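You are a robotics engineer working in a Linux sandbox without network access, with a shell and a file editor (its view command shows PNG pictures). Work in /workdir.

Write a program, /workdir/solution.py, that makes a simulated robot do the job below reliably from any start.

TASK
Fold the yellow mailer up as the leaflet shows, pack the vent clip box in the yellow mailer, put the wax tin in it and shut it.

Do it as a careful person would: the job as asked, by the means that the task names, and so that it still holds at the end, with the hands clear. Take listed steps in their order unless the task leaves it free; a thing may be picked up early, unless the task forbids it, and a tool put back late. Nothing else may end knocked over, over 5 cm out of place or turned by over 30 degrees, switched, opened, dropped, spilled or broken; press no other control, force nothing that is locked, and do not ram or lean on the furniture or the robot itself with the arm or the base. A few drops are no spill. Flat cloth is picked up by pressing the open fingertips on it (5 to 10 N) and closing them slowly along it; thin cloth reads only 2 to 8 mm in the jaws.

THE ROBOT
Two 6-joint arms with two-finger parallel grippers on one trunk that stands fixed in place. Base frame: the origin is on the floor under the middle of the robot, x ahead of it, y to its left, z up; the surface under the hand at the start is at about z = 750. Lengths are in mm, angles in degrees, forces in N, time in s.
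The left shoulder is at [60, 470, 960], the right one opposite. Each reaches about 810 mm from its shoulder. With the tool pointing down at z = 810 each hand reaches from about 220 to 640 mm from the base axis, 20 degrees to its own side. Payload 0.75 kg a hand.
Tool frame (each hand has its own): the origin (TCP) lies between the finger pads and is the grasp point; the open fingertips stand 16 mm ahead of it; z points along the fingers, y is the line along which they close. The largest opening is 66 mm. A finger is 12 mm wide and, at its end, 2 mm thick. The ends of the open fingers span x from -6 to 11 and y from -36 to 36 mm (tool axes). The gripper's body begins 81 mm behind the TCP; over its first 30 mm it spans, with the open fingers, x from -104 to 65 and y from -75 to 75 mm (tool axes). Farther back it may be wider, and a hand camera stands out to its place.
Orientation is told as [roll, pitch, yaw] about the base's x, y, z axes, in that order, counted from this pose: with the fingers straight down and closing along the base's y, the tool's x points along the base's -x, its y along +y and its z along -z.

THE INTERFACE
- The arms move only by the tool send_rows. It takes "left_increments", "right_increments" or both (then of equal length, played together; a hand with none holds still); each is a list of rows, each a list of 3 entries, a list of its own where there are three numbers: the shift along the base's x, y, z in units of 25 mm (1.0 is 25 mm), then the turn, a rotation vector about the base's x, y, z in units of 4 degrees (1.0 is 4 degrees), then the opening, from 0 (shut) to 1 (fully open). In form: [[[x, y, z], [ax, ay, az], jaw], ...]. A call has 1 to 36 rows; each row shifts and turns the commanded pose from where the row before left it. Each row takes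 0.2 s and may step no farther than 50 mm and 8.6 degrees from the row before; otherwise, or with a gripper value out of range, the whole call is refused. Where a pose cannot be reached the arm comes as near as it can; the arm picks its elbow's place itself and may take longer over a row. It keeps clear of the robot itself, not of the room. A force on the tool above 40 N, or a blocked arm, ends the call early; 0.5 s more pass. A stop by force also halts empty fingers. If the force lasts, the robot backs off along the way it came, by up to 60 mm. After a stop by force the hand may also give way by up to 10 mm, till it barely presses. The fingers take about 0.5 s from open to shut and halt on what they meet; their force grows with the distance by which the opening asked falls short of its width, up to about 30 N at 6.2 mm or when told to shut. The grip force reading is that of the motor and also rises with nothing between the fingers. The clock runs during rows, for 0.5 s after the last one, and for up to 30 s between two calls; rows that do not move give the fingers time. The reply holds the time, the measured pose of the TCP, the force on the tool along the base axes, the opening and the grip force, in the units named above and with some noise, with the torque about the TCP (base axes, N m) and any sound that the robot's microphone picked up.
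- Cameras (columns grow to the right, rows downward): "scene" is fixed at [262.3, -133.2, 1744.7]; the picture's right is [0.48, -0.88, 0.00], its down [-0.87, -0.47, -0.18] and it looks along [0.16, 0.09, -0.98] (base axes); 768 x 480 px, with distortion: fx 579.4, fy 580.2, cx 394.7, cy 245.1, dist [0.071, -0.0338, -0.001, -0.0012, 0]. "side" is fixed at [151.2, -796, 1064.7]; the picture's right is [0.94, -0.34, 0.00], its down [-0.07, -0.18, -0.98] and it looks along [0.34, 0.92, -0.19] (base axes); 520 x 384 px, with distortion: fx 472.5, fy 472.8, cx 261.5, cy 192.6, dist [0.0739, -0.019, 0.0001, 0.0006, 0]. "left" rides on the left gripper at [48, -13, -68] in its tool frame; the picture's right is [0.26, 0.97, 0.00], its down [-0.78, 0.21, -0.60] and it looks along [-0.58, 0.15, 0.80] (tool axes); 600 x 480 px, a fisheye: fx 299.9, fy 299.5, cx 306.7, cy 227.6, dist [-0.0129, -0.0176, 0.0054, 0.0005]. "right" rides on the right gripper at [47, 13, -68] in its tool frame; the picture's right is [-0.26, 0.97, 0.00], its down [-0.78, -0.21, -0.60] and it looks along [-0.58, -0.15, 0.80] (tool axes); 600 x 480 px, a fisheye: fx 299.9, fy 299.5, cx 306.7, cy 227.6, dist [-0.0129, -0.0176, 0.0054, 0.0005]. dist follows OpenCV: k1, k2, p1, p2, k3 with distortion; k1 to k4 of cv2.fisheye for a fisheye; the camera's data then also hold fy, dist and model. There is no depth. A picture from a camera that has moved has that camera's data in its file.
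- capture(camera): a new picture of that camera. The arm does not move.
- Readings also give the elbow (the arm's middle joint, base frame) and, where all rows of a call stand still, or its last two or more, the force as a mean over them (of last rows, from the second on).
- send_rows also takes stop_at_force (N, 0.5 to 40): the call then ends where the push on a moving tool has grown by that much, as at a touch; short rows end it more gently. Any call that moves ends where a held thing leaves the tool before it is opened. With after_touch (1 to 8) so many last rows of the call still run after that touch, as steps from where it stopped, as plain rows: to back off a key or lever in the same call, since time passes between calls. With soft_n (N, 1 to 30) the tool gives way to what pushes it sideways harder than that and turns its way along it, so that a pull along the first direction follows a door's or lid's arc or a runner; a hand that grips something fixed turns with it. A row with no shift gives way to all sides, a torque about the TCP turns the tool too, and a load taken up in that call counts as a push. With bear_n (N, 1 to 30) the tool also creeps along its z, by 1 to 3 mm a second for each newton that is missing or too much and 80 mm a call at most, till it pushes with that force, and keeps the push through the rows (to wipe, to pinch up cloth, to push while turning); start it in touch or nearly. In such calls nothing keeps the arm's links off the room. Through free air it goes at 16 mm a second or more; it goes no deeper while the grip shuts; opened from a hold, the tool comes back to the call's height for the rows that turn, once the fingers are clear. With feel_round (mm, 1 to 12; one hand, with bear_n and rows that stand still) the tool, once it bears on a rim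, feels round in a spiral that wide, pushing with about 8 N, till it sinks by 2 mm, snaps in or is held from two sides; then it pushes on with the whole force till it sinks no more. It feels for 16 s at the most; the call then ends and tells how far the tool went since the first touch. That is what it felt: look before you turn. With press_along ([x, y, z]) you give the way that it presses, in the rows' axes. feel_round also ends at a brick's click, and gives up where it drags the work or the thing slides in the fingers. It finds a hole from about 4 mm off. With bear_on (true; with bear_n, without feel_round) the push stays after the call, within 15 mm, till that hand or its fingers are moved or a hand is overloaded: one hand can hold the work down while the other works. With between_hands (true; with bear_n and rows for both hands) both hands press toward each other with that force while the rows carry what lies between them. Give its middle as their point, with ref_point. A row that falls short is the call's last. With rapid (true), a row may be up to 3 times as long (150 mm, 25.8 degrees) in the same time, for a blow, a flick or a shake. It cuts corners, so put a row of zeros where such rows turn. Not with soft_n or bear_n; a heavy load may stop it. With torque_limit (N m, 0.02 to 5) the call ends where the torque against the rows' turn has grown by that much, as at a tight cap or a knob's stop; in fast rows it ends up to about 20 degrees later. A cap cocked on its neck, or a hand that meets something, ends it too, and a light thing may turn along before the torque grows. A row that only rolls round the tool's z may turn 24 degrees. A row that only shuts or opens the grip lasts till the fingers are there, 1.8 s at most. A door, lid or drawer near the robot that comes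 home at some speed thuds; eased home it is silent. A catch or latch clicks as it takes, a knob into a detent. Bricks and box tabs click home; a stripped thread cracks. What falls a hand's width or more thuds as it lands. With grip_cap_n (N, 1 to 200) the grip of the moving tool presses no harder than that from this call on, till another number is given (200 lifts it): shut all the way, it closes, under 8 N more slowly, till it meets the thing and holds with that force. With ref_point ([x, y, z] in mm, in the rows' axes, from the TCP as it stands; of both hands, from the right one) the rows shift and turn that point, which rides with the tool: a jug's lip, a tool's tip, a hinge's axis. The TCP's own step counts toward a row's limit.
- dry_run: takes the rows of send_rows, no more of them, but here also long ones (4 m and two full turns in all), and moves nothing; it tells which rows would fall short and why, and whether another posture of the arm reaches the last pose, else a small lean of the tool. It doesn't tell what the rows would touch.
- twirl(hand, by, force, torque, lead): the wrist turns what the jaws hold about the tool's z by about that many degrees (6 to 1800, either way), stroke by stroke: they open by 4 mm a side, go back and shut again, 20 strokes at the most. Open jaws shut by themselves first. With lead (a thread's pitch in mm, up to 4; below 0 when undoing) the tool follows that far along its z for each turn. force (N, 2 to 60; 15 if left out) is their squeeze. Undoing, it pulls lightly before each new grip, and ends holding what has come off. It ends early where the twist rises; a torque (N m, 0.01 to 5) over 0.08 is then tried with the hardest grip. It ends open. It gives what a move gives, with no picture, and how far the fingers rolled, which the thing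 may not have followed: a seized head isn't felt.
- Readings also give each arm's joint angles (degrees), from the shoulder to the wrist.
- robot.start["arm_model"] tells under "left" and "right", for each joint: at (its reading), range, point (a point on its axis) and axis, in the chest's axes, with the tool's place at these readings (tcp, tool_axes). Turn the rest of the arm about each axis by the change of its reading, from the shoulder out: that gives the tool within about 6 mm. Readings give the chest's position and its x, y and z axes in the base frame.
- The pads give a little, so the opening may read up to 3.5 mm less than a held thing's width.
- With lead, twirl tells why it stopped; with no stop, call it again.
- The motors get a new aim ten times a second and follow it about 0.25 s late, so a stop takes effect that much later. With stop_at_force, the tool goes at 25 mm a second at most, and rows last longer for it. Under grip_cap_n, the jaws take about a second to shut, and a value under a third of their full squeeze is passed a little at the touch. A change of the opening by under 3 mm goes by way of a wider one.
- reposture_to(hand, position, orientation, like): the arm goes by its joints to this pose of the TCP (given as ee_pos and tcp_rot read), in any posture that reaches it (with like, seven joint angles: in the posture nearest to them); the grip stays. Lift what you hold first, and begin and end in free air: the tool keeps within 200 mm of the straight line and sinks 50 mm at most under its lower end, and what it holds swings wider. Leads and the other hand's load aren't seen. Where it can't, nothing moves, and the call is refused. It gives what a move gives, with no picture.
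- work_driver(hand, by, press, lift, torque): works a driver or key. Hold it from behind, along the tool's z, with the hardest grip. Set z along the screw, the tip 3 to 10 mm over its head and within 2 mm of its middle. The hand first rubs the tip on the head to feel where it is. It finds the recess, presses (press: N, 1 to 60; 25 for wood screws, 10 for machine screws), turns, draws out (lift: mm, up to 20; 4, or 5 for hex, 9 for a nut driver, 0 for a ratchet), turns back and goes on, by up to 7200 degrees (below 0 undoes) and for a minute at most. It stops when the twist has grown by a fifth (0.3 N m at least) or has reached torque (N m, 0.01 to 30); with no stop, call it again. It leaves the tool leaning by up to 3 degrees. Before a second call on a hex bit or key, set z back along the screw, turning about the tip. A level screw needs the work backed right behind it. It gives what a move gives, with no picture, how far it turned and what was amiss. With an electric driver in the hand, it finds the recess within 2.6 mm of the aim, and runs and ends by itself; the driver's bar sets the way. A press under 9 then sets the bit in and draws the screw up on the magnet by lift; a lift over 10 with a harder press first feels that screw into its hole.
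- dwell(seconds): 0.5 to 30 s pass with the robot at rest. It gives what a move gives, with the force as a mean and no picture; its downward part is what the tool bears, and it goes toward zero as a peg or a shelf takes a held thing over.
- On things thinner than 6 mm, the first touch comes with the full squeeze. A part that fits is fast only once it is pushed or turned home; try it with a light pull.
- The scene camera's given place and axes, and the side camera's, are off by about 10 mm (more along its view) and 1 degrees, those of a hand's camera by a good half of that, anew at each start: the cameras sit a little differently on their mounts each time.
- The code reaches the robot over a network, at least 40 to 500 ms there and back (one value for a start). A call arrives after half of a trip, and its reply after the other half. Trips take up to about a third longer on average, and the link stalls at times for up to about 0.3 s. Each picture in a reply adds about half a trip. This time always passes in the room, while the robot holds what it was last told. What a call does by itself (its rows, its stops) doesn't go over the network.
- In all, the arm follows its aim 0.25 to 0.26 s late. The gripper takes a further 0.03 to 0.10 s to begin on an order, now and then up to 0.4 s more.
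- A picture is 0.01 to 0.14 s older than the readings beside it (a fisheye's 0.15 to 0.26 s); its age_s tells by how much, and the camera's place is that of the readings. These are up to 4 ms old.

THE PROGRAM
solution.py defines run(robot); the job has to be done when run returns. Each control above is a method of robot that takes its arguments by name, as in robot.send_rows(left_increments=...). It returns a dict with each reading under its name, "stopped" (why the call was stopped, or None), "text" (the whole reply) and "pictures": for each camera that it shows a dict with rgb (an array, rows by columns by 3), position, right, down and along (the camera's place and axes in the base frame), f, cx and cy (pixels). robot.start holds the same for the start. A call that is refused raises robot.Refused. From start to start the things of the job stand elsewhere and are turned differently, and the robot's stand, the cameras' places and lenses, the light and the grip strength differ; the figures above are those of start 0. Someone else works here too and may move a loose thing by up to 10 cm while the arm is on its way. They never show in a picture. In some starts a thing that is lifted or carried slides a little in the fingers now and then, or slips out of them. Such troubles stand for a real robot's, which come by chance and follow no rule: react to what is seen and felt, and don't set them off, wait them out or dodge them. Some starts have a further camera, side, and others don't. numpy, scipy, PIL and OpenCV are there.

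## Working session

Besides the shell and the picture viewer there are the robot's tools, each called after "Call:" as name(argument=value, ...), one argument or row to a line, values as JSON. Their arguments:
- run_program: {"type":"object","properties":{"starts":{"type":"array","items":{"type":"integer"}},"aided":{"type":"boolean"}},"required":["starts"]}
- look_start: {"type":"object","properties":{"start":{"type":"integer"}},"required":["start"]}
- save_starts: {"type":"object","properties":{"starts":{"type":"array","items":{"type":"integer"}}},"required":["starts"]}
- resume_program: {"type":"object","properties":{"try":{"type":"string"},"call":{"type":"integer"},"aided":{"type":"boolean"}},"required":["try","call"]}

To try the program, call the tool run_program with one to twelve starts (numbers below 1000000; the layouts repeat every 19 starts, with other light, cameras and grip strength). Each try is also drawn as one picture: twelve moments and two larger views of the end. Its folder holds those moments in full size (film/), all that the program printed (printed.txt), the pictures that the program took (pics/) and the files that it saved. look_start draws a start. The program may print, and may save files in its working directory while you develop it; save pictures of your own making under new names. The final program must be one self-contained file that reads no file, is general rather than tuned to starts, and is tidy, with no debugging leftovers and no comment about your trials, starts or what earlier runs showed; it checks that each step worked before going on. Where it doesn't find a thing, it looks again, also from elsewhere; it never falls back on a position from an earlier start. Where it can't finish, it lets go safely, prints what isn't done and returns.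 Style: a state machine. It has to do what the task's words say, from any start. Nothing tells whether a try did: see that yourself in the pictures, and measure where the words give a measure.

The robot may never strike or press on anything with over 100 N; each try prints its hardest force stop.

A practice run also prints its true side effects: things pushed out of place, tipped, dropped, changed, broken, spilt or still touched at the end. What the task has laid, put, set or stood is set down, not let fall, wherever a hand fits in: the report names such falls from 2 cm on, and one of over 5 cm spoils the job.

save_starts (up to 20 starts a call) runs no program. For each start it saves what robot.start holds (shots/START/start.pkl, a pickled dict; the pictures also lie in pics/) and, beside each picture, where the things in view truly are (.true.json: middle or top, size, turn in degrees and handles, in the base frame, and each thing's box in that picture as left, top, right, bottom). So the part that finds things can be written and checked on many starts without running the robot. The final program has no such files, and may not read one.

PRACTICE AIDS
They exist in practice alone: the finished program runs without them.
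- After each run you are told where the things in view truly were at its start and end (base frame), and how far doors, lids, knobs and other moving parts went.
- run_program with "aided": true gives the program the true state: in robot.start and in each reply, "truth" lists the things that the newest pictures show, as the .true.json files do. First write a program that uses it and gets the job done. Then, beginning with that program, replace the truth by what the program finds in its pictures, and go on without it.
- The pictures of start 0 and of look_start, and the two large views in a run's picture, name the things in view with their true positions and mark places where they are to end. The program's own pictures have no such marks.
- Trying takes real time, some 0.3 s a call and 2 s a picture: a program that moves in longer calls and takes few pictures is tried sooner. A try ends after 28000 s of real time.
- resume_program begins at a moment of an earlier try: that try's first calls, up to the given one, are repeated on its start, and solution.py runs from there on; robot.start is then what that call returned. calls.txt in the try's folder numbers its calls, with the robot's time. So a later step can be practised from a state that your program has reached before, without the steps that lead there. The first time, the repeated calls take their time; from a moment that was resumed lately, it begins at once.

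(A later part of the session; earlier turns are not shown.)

Call:
run_program(
  starts=[3,5,6,7,10,12,13,16],
  aided=true,
)

```text
start 3: the program ran to its end; ended at 884 s after 395 calls; force stops 0; side effects: none; picture: runs/060_start3/film.png
truly, at the start (base frame, mm): yellow mailer middle [349.0, 2.0, 751.0], turned -70.0 degrees; vent clip box middle [565.0, 209.0, 758.0], turned 127.0 degrees; yellow mailer inside top [353.0, 4.0, 753.0], turned -70.0 degrees; wax tin middle [460.0, -253.0, 758.0], turned 92.0 degrees; blue helmet middle [446.0, 690.0, 879.0], turned -90.0 degrees; yellow mailer right front ear middle [317.0, -127.0, 751.0], turned to -0.0 degrees (shut 90.0, open 0.0); yellow mailer right outer wall middle [391.0, -114.0, 751.0], turned to -0.0 degrees (shut 90.0, open 0.0); yellow mailer right wall top middle [402.0, -144.0, 751.0], turned to -0.0 degrees (shut 90.0, open 0.0); yellow mailer right inner wall middle [413.0, -175.0, 751.0], turned to -0.0 degrees (shut 90.0, open 0.0); yellow mailer front wall middle [278.0, -24.0, 751.0], turned to 0.0 degrees (shut 90.0, open 0.0); yellow mailer right back ear middle [457.0, -76.0, 751.0], turned to 0.0 degrees (shut 90.0, open 0.0); yellow mailer back wall middle [421.0, 28.0, 751.0], turned to -0.0 degrees (shut 90.0, open 0.0); yellow mailer right lid wing middle [526.0, -44.0, 751.0], turned to 0.0 degrees (shut 90.0, open 0.0); pivot cap middle [380.0, 465.0, 756.0], turned -90.0 degrees; yellow mailer left front ear middle [242.0, 80.0, 751.0], turned to -0.0 degrees (shut 90.0, open 0.0); spoiler middle [315.0, 450.0, 758.0], turned -90.0 degrees
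truly, at the end (base frame, mm): yellow mailer middle [334.0, -6.0, 751.0], turned -91.0 degrees; vent clip box middle [340.0, 32.0, 761.0], turned 178.0 degrees; yellow mailer inside top [338.0, -6.0, 753.0], turned -91.0 degrees; wax tin middle [340.0, -35.0, 761.0], turned 82.0 degrees; pivot cap middle [315.0, 365.0, 756.0], turned -90.0 degrees; spoiler middle [315.0, 450.0, 758.0], turned -90.0 degrees; green cloth middle [308.0, -516.0, 769.0]; pivot cap middle [380.0, 465.0, 756.0], turned -90.0 degrees; yellow mailer right wall top middle [334.0, -96.0, 811.0], turned to 82.6 degrees (shut 90.0, open 0.0); yellow mailer left wall top middle [335.0, 84.0, 811.0], turned to 82.6 degrees (shut 90.0, open 0.0); yellow mailer right outer wall middle [334.0, -100.0, 781.0], turned to 89.5 degrees (shut 90.0, open 0.0); yellow mailer right front ear middle [307.0, -96.0, 780.0], turned to 89.4 degrees (shut 90.0, open 0.0); orange cloth middle [497.0, 390.0, 757.0]; yellow mailer right inner wall middle [334.0, -92.0, 783.0], turned to 96.7 degrees (shut 90.0, open 0.0); yellow mailer right lid wing middle [339.0, -86.0, 787.0], turned to 94.8 degrees (shut 90.0, open 0.0); yellow mailer right back ear middle [361.0, -96.0, 780.0], turned to 89.4 degrees (shut 90.0, open 0.0)
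truly, parts that move: yellow mailer right front ear turns from 90 (shut) to 0 (open) degrees: -0 at the start, -17.7 to 141.8 on the way, 89.4 at the end; yellow mailer right outer wall turns from 90 (shut) to 0 (open) degrees: -0 at the start, -0.1 to 90.4 on the way, 89.5 at the end; yellow mailer right wall top turns from 90 (shut) to 0 (open) degrees: -0 at the start, -0.8 to 90.5 on the way, 82.6 at the end; yellow mailer right inner wall turns from 90 (shut) to 0 (open) degrees: -0 at the start, -0 to 107.5 on the way, 96.7 at the end; yellow mailer front wall turns from 90 (shut) to 0 (open) degrees: 0 at the start, 0 to 144.5 on the way, 89.4 at the end; yellow mailer right back ear turns from 90 (shut) to 0 (open) degrees: 0 at the start, -5.5 to 140.9 on the way, 89.4 at the end; yellow mailer back wall turns from 90 (shut) to 0 (open) degrees: -0 at the start, -0.1 to 138.4 on the way, 91.3 at the end; yellow mailer right lid wing turns from 90 (shut) to 0 (open) degrees: 0 at the start, 0 to 161.9 on the way, 94.8 at the end

start 5: the program ran to its end; ended at 913 s after 450 calls; force stops 0; side effects: none; picture: runs/060_start5/film.png
truly, at the start (base frame, mm): yellow mailer middle [381.0, 16.0, 751.0], turned -115.0 degrees; vent clip box middle [557.0, 190.0, 758.0], turned -39.0 degrees; yellow mailer inside top [385.0, 14.0, 753.0], turned -115.0 degrees; wax tin middle [381.0, -228.0, 758.0], turned -19.0 degrees; yellow mailer left front ear middle [360.0, 147.0, 751.0], turned to -0.0 degrees (shut 90.0, open 0.0); yellow mailer left wall top middle [447.0, 157.0, 751.0], turned to -0.0 degrees (shut 90.0, open 0.0); yellow mailer left inner wall middle [461.0, 186.0, 751.0], turned to -0.0 degrees (shut 90.0, open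 0.0); yellow mailer left outer wall middle [433.0, 127.0, 751.0], turned to -0.0 degrees (shut 90.0, open 0.0); yellow mailer right inner wall middle [302.0, -154.0, 751.0], turned to -0.0 degrees (shut 90.0, open 0.0); yellow mailer right wall top middle [315.0, -125.0, 751.0], turned to -0.0 degrees (shut 90.0, open 0.0); yellow mailer right outer wall middle [329.0, -96.0, 751.0], turned to -0.0 degrees (shut 90.0, open 0.0); yellow mailer front wall middle [313.0, 48.0, 751.0], turned to 0.0 degrees (shut 90.0, open 0.0); pivot cap middle [315.0, 365.0, 756.0], turned -90.0 degrees; yellow mailer right back ear middle [402.0, -115.0, 751.0], turned to 0.0 degrees (shut 90.0, open 0.0); yellow mailer left back ear middle [495.0, 84.0, 751.0], turned to 0.0 degrees (shut 90.0, open 0.0); yellow mailer right front ear middle [267.0, -52.0, 751.0], turned to -0.0 degrees (shut 90.0, open 0.0)
truly, at the end (base frame, mm): yellow mailer middle [331.0, 27.0, 751.0], turned -91.0 degrees; vent clip box middle [337.0, 64.0, 761.0], turned 1.0 degrees; yellow mailer inside top [335.0, 27.0, 753.0], turned -91.0 degrees; wax tin middle [336.0, -2.0, 761.0], turned -30.0 degrees; pivot cap middle [315.0, 365.0, 756.0], turned -90.0 degrees; spoiler middle [315.0, 450.0, 758.0], turned -90.0 degrees; yellow mailer left wall top middle [333.0, 117.0, 811.0], turned to 84.2 degrees (shut 90.0, open 0.0); green cloth middle [308.0, -516.0, 769.0]; pivot cap middle [380.0, 465.0, 756.0], turned -90.0 degrees; yellow mailer left outer wall middle [333.0, 120.0, 781.0], turned to 89.5 degrees (shut 90.0, open 0.0); yellow mailer left front ear middle [306.0, 117.0, 780.0], turned to 89.4 degrees (shut 90.0, open 0.0); yellow mailer left lid wing middle [335.0, 108.0, 787.0], turned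 to 90.9 degrees (shut 90.0, open 0.0); yellow mailer left inner wall middle [333.0, 113.0, 783.0], turned to 95.1 degrees (shut 90.0, open 0.0); yellow mailer left back ear middle [359.0, 116.0, 779.0], turned to 89.4 degrees (shut 90.0, open 0.0); orange cloth middle [497.0, 390.0, 757.0]; yellow mailer right wall top middle [329.0, -64.0, 811.0], turned to 82.0 degrees (shut 90.0, open 0.0)
truly, parts that move: yellow mailer left front ear turns from 90 (shut) to 0 (open) degrees: -0 at the start, -13.5 to 153.8 on the way, 89.4 at the end; yellow mailer left wall top turns from 90 (shut) to 0 (open) degrees: -0 at the start, -1.4 to 98.8 on the way, 84.2 at the end; yellow mailer left inner wall turns from 90 (shut) to 0 (open) degrees: -0 at the start, -0 to 99.8 on the way, 95.1 at the end; yellow mailer left outer wall turns from 90 (shut) to 0 (open) degrees: -0 at the start, -0.1 to 90.4 on the way, 89.5 at the end; yellow mailer right inner wall turns from 90 (shut) to 0 (open) degrees: -0 at the start, -0 to 100.7 on the way, 97.2 at the end; yellow mailer right wall top turns from 90 (shut) to 0 (open) degrees: -0 at the start, -0.9 to 93.8 on the way, 82 at the end; yellow mailer right outer wall turns from 90 (shut) to 0 (open) degrees: -0 at the start, -0 to 90.4 on the way, 89.6 at the end; yellow mailer front wall turns from 90 (shut) to 0 (open) degrees: 0 at the start, 0 to 143 on the way, 89.1 at the end

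start 6: the program ran to its end; ended at 872 s after 392 calls; force stops 0; side effects: none; picture: runs/060_start6/film.png
truly, at the start (base frame, mm): yellow mailer middle [349.0, -67.0, 751.0], turned -95.0 degrees; vent clip box middle [488.0, 117.0, 758.0], turned 87.0 degrees; yellow mailer inside top [353.0, -68.0, 753.0], turned -95.0 degrees; wax tin middle [562.0, -269.0, 758.0], turned 27.0 degrees; yellow mailer left front ear middle [284.0, 49.0, 751.0], turned to -0.0 degrees (shut 90.0, open 0.0); yellow mailer left outer wall middle [360.0, 55.0, 751.0], turned to -0.0 degrees (shut 90.0, open 0.0); yellow mailer left wall top middle [362.0, 88.0, 751.0], turned to -0.0 degrees (shut 90.0, open 0.0); yellow mailer left inner wall middle [365.0, 120.0, 751.0], turned to -0.0 degrees (shut 90.0, open 0.0); yellow mailer front wall middle [274.0, -61.0, 751.0], turned to -0.0 degrees (shut 90.0, open 0.0); yellow mailer right inner wall middle [333.0, -254.0, 751.0], turned to -0.0 degrees (shut 90.0, open 0.0); yellow mailer right wall top middle [336.0, -223.0, 751.0], turned to -0.0 degrees (shut 90.0, open 0.0); yellow mailer left back ear middle [433.0, 36.0, 751.0], turned to 0.0 degrees (shut 90.0, open 0.0); yellow mailer right outer wall middle [338.0, -190.0, 751.0], turned to -0.0 degrees (shut 90.0, open 0.0); yellow mailer right back ear middle [414.0, -183.0, 751.0], turned to 0.0 degrees (shut 90.0, open 0.0); yellow mailer right front ear middle [265.0, -170.0, 751.0], turned to -0.0 degrees (shut 90.0, open 0.0); yellow mailer back wall middle [425.0, -74.0, 751.0], turned to -0.0 degrees (shut 90.0, open 0.0)
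truly, at the end (base frame, mm): yellow mailer middle [330.0, -5.0, 751.0], turned -92.0 degrees; vent clip box middle [332.0, 34.0, 761.0], turned 178.0 degrees; yellow mailer inside top [334.0, -5.0, 753.0], turned -92.0 degrees; wax tin middle [332.0, -31.0, 761.0], turned 12.0 degrees; pivot cap middle [315.0, 315.0, 756.0], turned -90.0 degrees; spoiler middle [315.0, 400.0, 758.0], turned -90.0 degrees; pivot cap middle [380.0, 415.0, 756.0], turned -90.0 degrees; yellow mailer right wall top middle [327.0, -95.0, 811.0], turned to 78.3 degrees (shut 90.0, open 0.0); yellow mailer left wall top middle [334.0, 86.0, 811.0], turned to 80.4 degrees (shut 90.0, open 0.0); orange cloth middle [497.0, 341.0, 757.0]; yellow mailer right outer wall middle [326.0, -98.0, 781.0], turned to 89.6 degrees (shut 90.0, open 0.0); green cloth middle [308.0, -566.0, 769.0]; yellow mailer right front ear middle [300.0, -94.0, 780.0], turned to 89.4 degrees (shut 90.0, open 0.0); yellow mailer right inner wall middle [327.0, -91.0, 783.0], turned to 100.8 degrees (shut 90.0, open 0.0); yellow mailer right lid wing middle [329.0, -84.0, 787.0], turned to 95.9 degrees (shut 90.0, open 0.0); yellow mailer right back ear middle [352.0, -96.0, 779.0], turned to 89.4 degrees (shut 90.0, open 0.0)
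truly, parts that move: yellow mailer left front ear turns from 90 (shut) to 0 (open) degrees: -0 at the start, -14.2 to 149.2 on the way, 89.4 at the end; yellow mailer left outer wall turns from 90 (shut) to 0 (open) degrees: -0 at the start, -0.1 to 90.4 on the way, 89.6 at the end; yellow mailer left wall top turns from 90 (shut) to 0 (open) degrees: -0 at the start, -1.3 to 96.5 on the way, 80.4 at the end; yellow mailer left inner wall turns from 90 (shut) to 0 (open) degrees: -0 at the start, -0 to 104.4 on the way, 98.8 at the end; yellow mailer front wall turns from 90 (shut) to 0 (open) degrees: -0 at the start, -0 to 143.3 on the way, 89.1 at the end; yellow mailer right inner wall turns from 90 (shut) to 0 (open) degrees: -0 at the start, -0 to 107.1 on the way, 100.8 at the end; yellow mailer right wall top turns from 90 (shut) to 0 (open) degrees: -0 at the start, -0.8 to 83.4 on the way, 78.3 at the end; yellow mailer left back ear turns from 90 (shut) to 0 (open) degrees: 0 at the start, -5.6 to 146.3 on the way, 89.4 at the end

start 7: the program ran to its end; ended at 804 s after 376 calls; force stops 0; side effects: none; picture: runs/060_start7/film.png
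truly, at the start (base frame, mm): yellow mailer middle [380.0, 99.0, 751.0], turned -89.0 degrees; vent clip box middle [533.0, 333.0, 758.0], turned 135.0 degrees; yellow mailer inside top [384.0, 99.0, 753.0], turned -89.0 degrees; wax tin middle [551.0, -179.0, 758.0], turned 128.0 degrees; yellow mailer left outer wall middle [378.0, 222.0, 751.0], turned to -0.0 degrees (shut 90.0, open 0.0); yellow mailer left wall top middle [378.0, 255.0, 751.0], turned to -0.0 degrees (shut 90.0, open 0.0); yellow mailer left front ear middle [304.0, 208.0, 751.0], turned to -0.0 degrees (shut 90.0, open 0.0); yellow mailer left inner wall middle [377.0, 287.0, 751.0], turned to -0.0 degrees (shut 90.0, open 0.0); yellow mailer left back ear middle [453.0, 210.0, 751.0], turned to 0.0 degrees (shut 90.0, open 0.0); yellow mailer front wall middle [304.0, 98.0, 751.0], turned to 0.0 degrees (shut 90.0, open 0.0); yellow mailer back wall middle [456.0, 100.0, 751.0], turned to -0.0 degrees (shut 90.0, open 0.0); yellow mailer left lid wing middle [529.0, 205.0, 751.0], turned to 0.0 degrees (shut 90.0, open 0.0); pink cloth middle [461.0, -438.0, 764.0]; green cloth middle [308.0, -416.0, 769.0]; yellow mailer lid middle [531.0, 101.0, 751.0], turned to -0.0 degrees (shut 90.0, open 0.0); pivot cap middle [315.0, 465.0, 756.0], turned -90.0 degrees
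truly, at the end (base frame, mm): yellow mailer middle [313.0, 27.0, 751.0], turned -95.0 degrees; vent clip box middle [321.0, 63.0, 761.0], turned 171.0 degrees; yellow mailer inside top [317.0, 26.0, 753.0], turned -95.0 degrees; wax tin middle [318.0, -2.0, 761.0], turned 114.0 degrees; green cloth middle [308.0, -416.0, 769.0]; pivot cap middle [315.0, 465.0, 756.0], turned -90.0 degrees; yellow mailer left wall top middle [322.0, 116.0, 811.0], turned to 82.5 degrees (shut 90.0, open 0.0); pink cloth middle [461.0, -438.0, 764.0]; yellow mailer left outer wall middle [322.0, 120.0, 781.0], turned to 89.6 degrees (shut 90.0, open 0.0); yellow mailer left front ear middle [295.0, 119.0, 780.0], turned to 89.4 degrees (shut 90.0, open 0.0); yellow mailer left inner wall middle [321.0, 113.0, 783.0], turned to 96.7 degrees (shut 90.0, open 0.0); yellow mailer left lid wing middle [325.0, 106.0, 787.0], turned to 94.7 degrees (shut 90.0, open 0.0); spoiler middle [315.0, 550.0, 758.0], turned -90.0 degrees; yellow mailer left back ear middle [349.0, 114.0, 780.0], turned to 89.4 degrees (shut 90.0, open 0.0); yellow mailer right wall top middle [305.0, -63.0, 811.0], turned to 80.8 degrees (shut 90.0, open 0.0); pivot cap middle [380.0, 565.0, 756.0], turned -90.0 degrees
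truly, parts that move: yellow mailer left outer wall turns from 90 (shut) to 0 (open) degrees: -0 at the start, -0.1 to 90.4 on the way, 89.6 at the end; yellow mailer left wall top turns from 90 (shut) to 0 (open) degrees: -0 at the start, -1.4 to 96.9 on the way, 82.5 at the end; yellow mailer left front ear turns from 90 (shut) to 0 (open) degrees: -0 at the start, -16.4 to 149.6 on the way, 89.4 at the end; yellow mailer left inner wall turns from 90 (shut) to 0 (open) degrees: -0 at the start, -0 to 99.3 on the way, 96.7 at the end; yellow mailer left back ear turns from 90 (shut) to 0 (open) degrees: 0 at the start, -4.7 to 145.2 on the way, 89.4 at the end; yellow mailer front wall turns from 90 (shut) to 0 (open) degrees: 0 at the start, 0 to 144 on the way, 89.2 at the end; yellow mailer back wall turns from 90 (shut) to 0 (open) degrees: -0 at the start, -0 to 137.9 on the way, 91.3 at the end; yellow mailer left lid wing turns from 90 (shut) to 0 (open) degrees: 0 at the start, 0 to 162 on the way, 94.7 at the end

start 10: the program ran to its end; ended at 833 s after 386 calls; force stops 0; side effects: none; picture: runs/060_start10/film.png
truly, at the start (base frame, mm): yellow mailer middle [380.0, 55.0, 751.0], turned -110.0 degrees; vent clip box middle [549.0, 220.0, 758.0], turned 121.0 degrees; yellow mailer inside top [383.0, 54.0, 753.0], turned -110.0 degrees; wax tin middle [579.0, -158.0, 758.0], turned -117.0 degrees; yellow mailer left front ear middle [347.0, 184.0, 751.0], turned to -0.0 degrees (shut 90.0, open 0.0); yellow mailer left outer wall middle [421.0, 171.0, 751.0], turned to -0.0 degrees (shut 90.0, open 0.0); yellow mailer left wall top middle [432.0, 202.0, 751.0], turned to -0.0 degrees (shut 90.0, open 0.0); yellow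 mailer left inner wall middle [443.0, 232.0, 751.0], turned to -0.0 degrees (shut 90.0, open 0.0); yellow mailer left back ear middle [487.0, 133.0, 751.0], turned to 0.0 degrees (shut 90.0, open 0.0); yellow mailer front wall middle [308.0, 80.0, 751.0], turned to 0.0 degrees (shut 90.0, open 0.0); yellow mailer back wall middle [451.0, 29.0, 751.0], turned to -0.0 degrees (shut 90.0, open 0.0); yellow mailer left lid wing middle [556.0, 101.0, 751.0], turned to 0.0 degrees (shut 90.0, open 0.0); green cloth middle [308.0, -466.0, 769.0]; pink cloth middle [461.0, -488.0, 764.0]; yellow mailer lid middle [521.0, 4.0, 751.0], turned to -0.0 degrees (shut 90.0, open 0.0); yellow mailer right front ear middle [272.0, -23.0, 751.0], turned to -0.0 degrees (shut 90.0, open 0.0)
truly, at the end (base frame, mm): yellow mailer middle [319.0, 33.0, 751.0], turned -93.0 degrees; vent clip box middle [327.0, 70.0, 761.0], turned 177.0 degrees; yellow mailer inside top [323.0, 33.0, 753.0], turned -93.0 degrees; wax tin middle [322.0, 5.0, 761.0], turned -131.0 degrees; pivot cap middle [315.0, 415.0, 756.0], turned -90.0 degrees; green cloth middle [308.0, -466.0, 769.0]; yellow mailer left wall top middle [324.0, 123.0, 811.0], turned to 82.5 degrees (shut 90.0, open 0.0); spoiler middle [315.0, 500.0, 758.0], turned -90.0 degrees; yellow mailer left outer wall middle [324.0, 126.0, 781.0], turned to 89.5 degrees (shut 90.0, open 0.0); yellow mailer left front ear middle [297.0, 124.0, 780.0], turned to 89.4 degrees (shut 90.0, open 0.0); yellow mailer left inner wall middle [323.0, 119.0, 783.0], turned to 96.7 degrees (shut 90.0, open 0.0); yellow mailer left lid wing middle [329.0, 112.0, 787.0], turned to 96.0 degrees (shut 90.0, open 0.0); yellow mailer left back ear middle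 [351.0, 122.0, 780.0], turned to 89.4 degrees (shut 90.0, open 0.0); pivot cap middle [380.0, 515.0, 756.0], turned -90.0 degrees; pink cloth middle [461.0, -488.0, 764.0]; yellow mailer right wall top middle [315.0, -57.0, 811.0], turned to 81.2 degrees (shut 90.0, open 0.0)
truly, parts that move: yellow mailer left front ear turns from 90 (shut) to 0 (open) degrees: -0 at the start, -12.5 to 147.2 on the way, 89.4 at the end; yellow mailer left outer wall turns from 90 (shut) to 0 (open) degrees: -0 at the start, -0.1 to 90.4 on the way, 89.5 at the end; yellow mailer left wall top turns from 90 (shut) to 0 (open) degrees: -0 at the start, -1.4 to 99.1 on the way, 82.5 at the end; yellow mailer left inner wall turns from 90 (shut) to 0 (open) degrees: -0 at the start, -0 to 102.4 on the way, 96.7 at the end; yellow mailer left back ear turns from 90 (shut) to 0 (open) degrees: 0 at the start, -6.2 to 146.3 on the way, 89.4 at the end; yellow mailer front wall turns from 90 (shut) to 0 (open) degrees: 0 at the start, 0 to 142.5 on the way, 89.2 at the end; yellow mailer back wall turns from 90 (shut) to 0 (open) degrees: -0 at the start, -0 to 138.9 on the way, 91.3 at the end; yellow mailer left lid wing turns from 90 (shut) to 0 (open) degrees: 0 at the start, 0 to 164 on the way, 96 at the end

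start 12: the program ran to its end; ended at 944 s after 394 calls; force stops 0; side effects: none; picture: runs/060_start12/film.png
truly, at the start (base frame, mm): yellow mailer middle [370.0, 75.0, 751.0], turned -84.0 degrees; vent clip box middle [506.0, 272.0, 758.0], turned -175.0 degrees; yellow mailer inside top [374.0, 75.0, 753.0], turned -84.0 degrees; wax tin middle [426.0, -203.0, 758.0], turned -65.0 degrees; yellow mailer left inner wall middle [350.0, 262.0, 751.0], turned to -0.0 degrees (shut 90.0, open 0.0); yellow mailer left wall top middle [354.0, 230.0, 751.0], turned to -0.0 degrees (shut 90.0, open 0.0); yellow mailer right inner wall middle [389.0, -112.0, 751.0], turned to -0.0 degrees (shut 90.0, open 0.0); yellow mailer right wall top middle [386.0, -80.0, 751.0], turned to -0.0 degrees (shut 90.0, open 0.0); yellow mailer right front ear middle [307.0, -42.0, 751.0], turned to -0.0 degrees (shut 90.0, open 0.0); yellow mailer left outer wall middle [357.0, 197.0, 751.0], turned to -0.0 degrees (shut 90.0, open 0.0); yellow mailer right outer wall middle [382.0, -47.0, 751.0], turned to -0.0 degrees (shut 90.0, open 0.0); yellow mailer left back ear middle [432.0, 192.0, 751.0], turned to 0.0 degrees (shut 90.0, open 0.0); pivot cap middle [315.0, 415.0, 756.0], turned -90.0 degrees; yellow mailer left lid wing middle [508.0, 193.0, 751.0], turned to 0.0 degrees (shut 90.0, open 0.0); yellow mailer left front ear middle [284.0, 177.0, 751.0], turned to -0.0 degrees (shut 90.0, open 0.0); yellow mailer right back ear middle [455.0, -27.0, 751.0], turned to 0.0 degrees (shut 90.0, open 0.0)
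truly, at the end (base frame, mm): yellow mailer middle [342.0, 26.0, 751.0], turned -90.0 degrees; vent clip box middle [347.0, 66.0, 761.0], turned 177.0 degrees; yellow mailer inside top [346.0, 26.0, 753.0], turned -90.0 degrees; wax tin middle [347.0, 1.0, 761.0], turned -76.0 degrees; pivot cap middle [315.0, 415.0, 756.0], turned -90.0 degrees; green cloth middle [308.0, -466.0, 769.0]; yellow mailer left wall top middle [341.0, 117.0, 811.0], turned to 80.6 degrees (shut 90.0, open 0.0); spoiler middle [315.0, 500.0, 758.0], turned -90.0 degrees; yellow mailer left outer wall middle [341.0, 120.0, 781.0], turned to 89.6 degrees (shut 90.0, open 0.0); yellow mailer left front ear middle [314.0, 116.0, 780.0], turned to 89.4 degrees (shut 90.0, open 0.0); yellow mailer left inner wall middle [341.0, 113.0, 783.0], turned to 98.6 degrees (shut 90.0, open 0.0); yellow mailer left lid wing middle [343.0, 106.0, 787.0], turned to 95.6 degrees (shut 90.0, open 0.0); pivot cap middle [380.0, 515.0, 756.0], turned -90.0 degrees; yellow mailer left back ear middle [367.0, 117.0, 779.0], turned to 89.4 degrees (shut 90.0, open 0.0); pink cloth middle [461.0, -488.0, 764.0]; orange cloth middle [497.0, 440.0, 757.0]
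truly, parts that move: yellow mailer left inner wall turns from 90 (shut) to 0 (open) degrees: -0 at the start, -0 to 106.8 on the way, 98.6 at the end; yellow mailer left wall top turns from 90 (shut) to 0 (open) degrees: -0 at the start, -1.6 to 87.9 on the way, 80.6 at the end; yellow mailer right inner wall turns from 90 (shut) to 0 (open) degrees: -0 at the start, -0 to 100.1 on the way, 96 at the end; yellow mailer right wall top turns from 90 (shut) to 0 (open) degrees: -0 at the start, -0.7 to 88 on the way, 83.2 at the end; yellow mailer right front ear turns from 90 (shut) to 0 (open) degrees: -0 at the start, -13.7 to 145.2 on the way, 89.4 at the end; yellow mailer left outer wall turns from 90 (shut) to 0 (open) degrees: -0 at the start, -0.2 to 90.4 on the way, 89.6 at the end; yellow mailer right outer wall turns from 90 (shut) to 0 (open) degrees: -0 at the start, -0 to 90.4 on the way, 89.6 at the end; yellow mailer left back ear turns from 90 (shut) to 0 (open) degrees: 0 at the start, -5.7 to 146.5 on the way, 89.4 at the end

start 13: the program ran to its end; ended at 942 s after 412 calls; force stops 0; side effects: none; picture: runs/060_start13/film.png
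truly, at the start (base frame, mm): yellow mailer middle [400.0, 25.0, 751.0], turned -91.0 degrees; vent clip box middle [561.0, 213.0, 758.0], turned -38.0 degrees; yellow mailer inside top [404.0, 25.0, 753.0], turned -91.0 degrees; wax tin middle [479.0, -226.0, 758.0], turned 122.0 degrees; yellow mailer left inner wall middle [404.0, 213.0, 751.0], turned to -0.0 degrees (shut 90.0, open 0.0); yellow mailer left wall top middle [403.0, 181.0, 751.0], turned to -0.0 degrees (shut 90.0, open 0.0); yellow mailer left outer wall middle [402.0, 148.0, 751.0], turned to -0.0 degrees (shut 90.0, open 0.0); yellow mailer left front ear middle [328.0, 137.0, 751.0], turned to -0.0 degrees (shut 90.0, open 0.0); yellow mailer left back ear middle [476.0, 133.0, 751.0], turned to 0.0 degrees (shut 90.0, open 0.0); yellow mailer right front ear middle [323.0, -83.0, 751.0], turned to -0.0 degrees (shut 90.0, open 0.0); yellow mailer right inner wall middle [395.0, -163.0, 751.0], turned to -0.0 degrees (shut 90.0, open 0.0); yellow mailer right wall top middle [396.0, -131.0, 751.0], turned to -0.0 degrees (shut 90.0, open 0.0); yellow mailer right outer wall middle [397.0, -98.0, 751.0], turned to -0.0 degrees (shut 90.0, open 0.0); yellow mailer front wall middle [324.0, 27.0, 751.0], turned to 0.0 degrees (shut 90.0, open 0.0); yellow mailer left lid wing middle [552.0, 125.0, 751.0], turned to 0.0 degrees (shut 90.0, open 0.0); pivot cap middle [315.0, 415.0, 756.0], turned -90.0 degrees
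truly, at the end (base frame, mm): yellow mailer middle [323.0, 14.0, 751.0], turned -94.0 degrees; vent clip box middle [332.0, 55.0, 761.0], turned -7.0 degrees; yellow mailer inside top [327.0, 14.0, 753.0], turned -94.0 degrees; wax tin middle [327.0, -15.0, 761.0], turned 109.0 degrees; green cloth middle [308.0, -466.0, 769.0]; spoiler middle [315.0, 500.0, 758.0], turned -90.0 degrees; yellow mailer left wall top middle [329.0, 104.0, 811.0], turned to 84.5 degrees (shut 90.0, open 0.0); pivot cap middle [380.0, 515.0, 756.0], turned -90.0 degrees; yellow mailer right wall top middle [318.0, -76.0, 811.0], turned to 84.2 degrees (shut 90.0, open 0.0); yellow mailer left outer wall middle [329.0, 107.0, 781.0], turned to 89.5 degrees (shut 90.0, open 0.0); yellow mailer left front ear middle [302.0, 106.0, 780.0], turned to 89.4 degrees (shut 90.0, open 0.0); yellow mailer left inner wall middle [329.0, 100.0, 782.0], turned to 94.8 degrees (shut 90.0, open 0.0); yellow mailer left lid wing middle [334.0, 94.0, 787.0], turned to 95.3 degrees (shut 90.0, open 0.0); yellow mailer left back ear middle [356.0, 102.0, 780.0], turned to 89.4 degrees (shut 90.0, open 0.0); pink cloth middle [461.0, -488.0, 764.0]; orange cloth middle [497.0, 440.0, 757.0]
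truly, parts that move: yellow mailer left inner wall turns from 90 (shut) to 0 (open) degrees: -0 at the start, -0 to 99.9 on the way, 94.8 at the end; yellow mailer left wall top turns from 90 (shut) to 0 (open) degrees: -0 at the start, -1 to 98.9 on the way, 84.5 at the end; yellow mailer left outer wall turns from 90 (shut) to 0 (open) degrees: -0 at the start, -0.1 to 90.4 on the way, 89.5 at the end; yellow mailer left front ear turns from 90 (shut) to 0 (open) degrees: -0 at the start, -14.5 to 155.2 on the way, 89.4 at the end; yellow mailer left back ear turns from 90 (shut) to 0 (open) degrees: 0 at the start, -5.3 to 146.9 on the way, 89.4 at the end; yellow mailer right front ear turns from 90 (shut) to 0 (open) degrees: -0 at the start, -14.5 to 150.3 on the way, 89.4 at the end; yellow mailer right inner wall turns from 90 (shut) to 0 (open) degrees: -0 at the start, -0 to 102 on the way, 95 at the end; yellow mailer right wall top turns from 90 (shut) to 0 (open) degrees: -0 at the start, -0.9 to 91.6 on the way, 84.2 at the end

start 16: the program ran to its end; ended at 982 s after 414 calls; force stops 0; side effects: none; picture: runs/060_start16/film.png
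truly, at the start (base frame, mm): yellow mailer middle [350.0, -22.0, 751.0], turned -76.0 degrees; vent clip box middle [556.0, 219.0, 758.0], turned 84.0 degrees; yellow mailer inside top [354.0, -21.0, 753.0], turned -76.0 degrees; wax tin middle [466.0, -286.0, 758.0], turned 36.0 degrees; blue helmet middle [446.0, 690.0, 879.0], turned -90.0 degrees; yellow mailer right front ear middle [303.0, -146.0, 751.0], turned to -0.0 degrees (shut 90.0, open 0.0); yellow mailer right outer wall middle [379.0, -141.0, 751.0], turned to -0.0 degrees (shut 90.0, open 0.0); yellow mailer right wall top middle [386.0, -173.0, 751.0], turned to -0.0 degrees (shut 90.0, open 0.0); yellow mailer right inner wall middle [394.0, -204.0, 751.0], turned to -0.0 degrees (shut 90.0, open 0.0); yellow mailer front wall middle [276.0, -39.0, 751.0], turned to 0.0 degrees (shut 90.0, open 0.0); yellow mailer right back ear middle [448.0, -111.0, 751.0], turned to 0.0 degrees (shut 90.0, open 0.0); yellow mailer back wall middle [424.0, -4.0, 751.0], turned to -0.0 degrees (shut 90.0, open 0.0); yellow mailer right lid wing middle [520.0, -87.0, 751.0], turned to 0.0 degrees (shut 90.0, open 0.0); yellow mailer left front ear middle [252.0, 68.0, 751.0], turned to -0.0 degrees (shut 90.0, open 0.0); yellow mailer lid middle [496.0, 14.0, 751.0], turned to -0.0 degrees (shut 90.0, open 0.0); yellow mailer left outer wall middle [321.0, 98.0, 751.0], turned to -0.0 degrees (shut 90.0, open 0.0)
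truly, at the end (base frame, mm): yellow mailer middle [337.0, -16.0, 751.0], turned -92.0 degrees; vent clip box middle [345.0, 23.0, 761.0], turned 169.0 degrees; yellow mailer inside top [341.0, -16.0, 753.0], turned -92.0 degrees; wax tin middle [340.0, -45.0, 761.0], turned 24.0 degrees; pivot cap middle [315.0, 365.0, 756.0], turned -90.0 degrees; spoiler middle [315.0, 450.0, 758.0], turned -90.0 degrees; pivot cap middle [380.0, 465.0, 756.0], turned -90.0 degrees; green cloth middle [308.0, -516.0, 769.0]; yellow mailer right wall top middle [333.0, -106.0, 811.0], turned to 84.2 degrees (shut 90.0, open 0.0); yellow mailer right outer wall middle [333.0, -110.0, 781.0], turned to 89.5 degrees (shut 90.0, open 0.0); yellow mailer right front ear middle [306.0, -105.0, 780.0], turned to 89.4 degrees (shut 90.0, open 0.0); yellow mailer right inner wall middle [333.0, -103.0, 783.0], turned to 95.1 degrees (shut 90.0, open 0.0); yellow mailer right lid wing middle [338.0, -96.0, 787.0], turned to 94.9 degrees (shut 90.0, open 0.0); orange cloth middle [497.0, 390.0, 757.0]; yellow mailer right back ear middle [360.0, -107.0, 780.0], turned to 89.4 degrees (shut 90.0, open 0.0); yellow mailer left wall top middle [340.0, 74.0, 811.0], turned to 82.3 degrees (shut 90.0, open 0.0)
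truly, parts that move: yellow mailer right front ear turns from 90 (shut) to 0 (open) degrees: -0 at the start, -14.4 to 144.7 on the way, 89.4 at the end; yellow mailer right outer wall turns from 90 (shut) to 0 (open) degrees: -0 at the start, -0 to 90.4 on the way, 89.5 at the end; yellow mailer right wall top turns from 90 (shut) to 0 (open) degrees: -0 at the start, -0.7 to 96.1 on the way, 84.2 at the end; yellow mailer right inner wall turns from 90 (shut) to 0 (open) degrees: -0 at the start, -0 to 108.7 on the way, 95.1 at the end; yellow mailer front wall turns from 90 (shut) to 0 (open) degrees: 0 at the start, 0 to 143.4 on the way, 89.2 at the end; yellow mailer right back ear turns from 90 (shut) to 0 (open) degrees: 0 at the start, -6 to 141 on the way, 89.4 at the end; yellow mailer back wall turns from 90 (shut) to 0 (open) degrees: -0 at the start, -0 to 138.7 on the way, 91.3 at the end; yellow mailer right lid wing turns from 90 (shut) to 0 (open) degrees: 0 at the start, 0 to 161 on the way, 94.9 at the end
```

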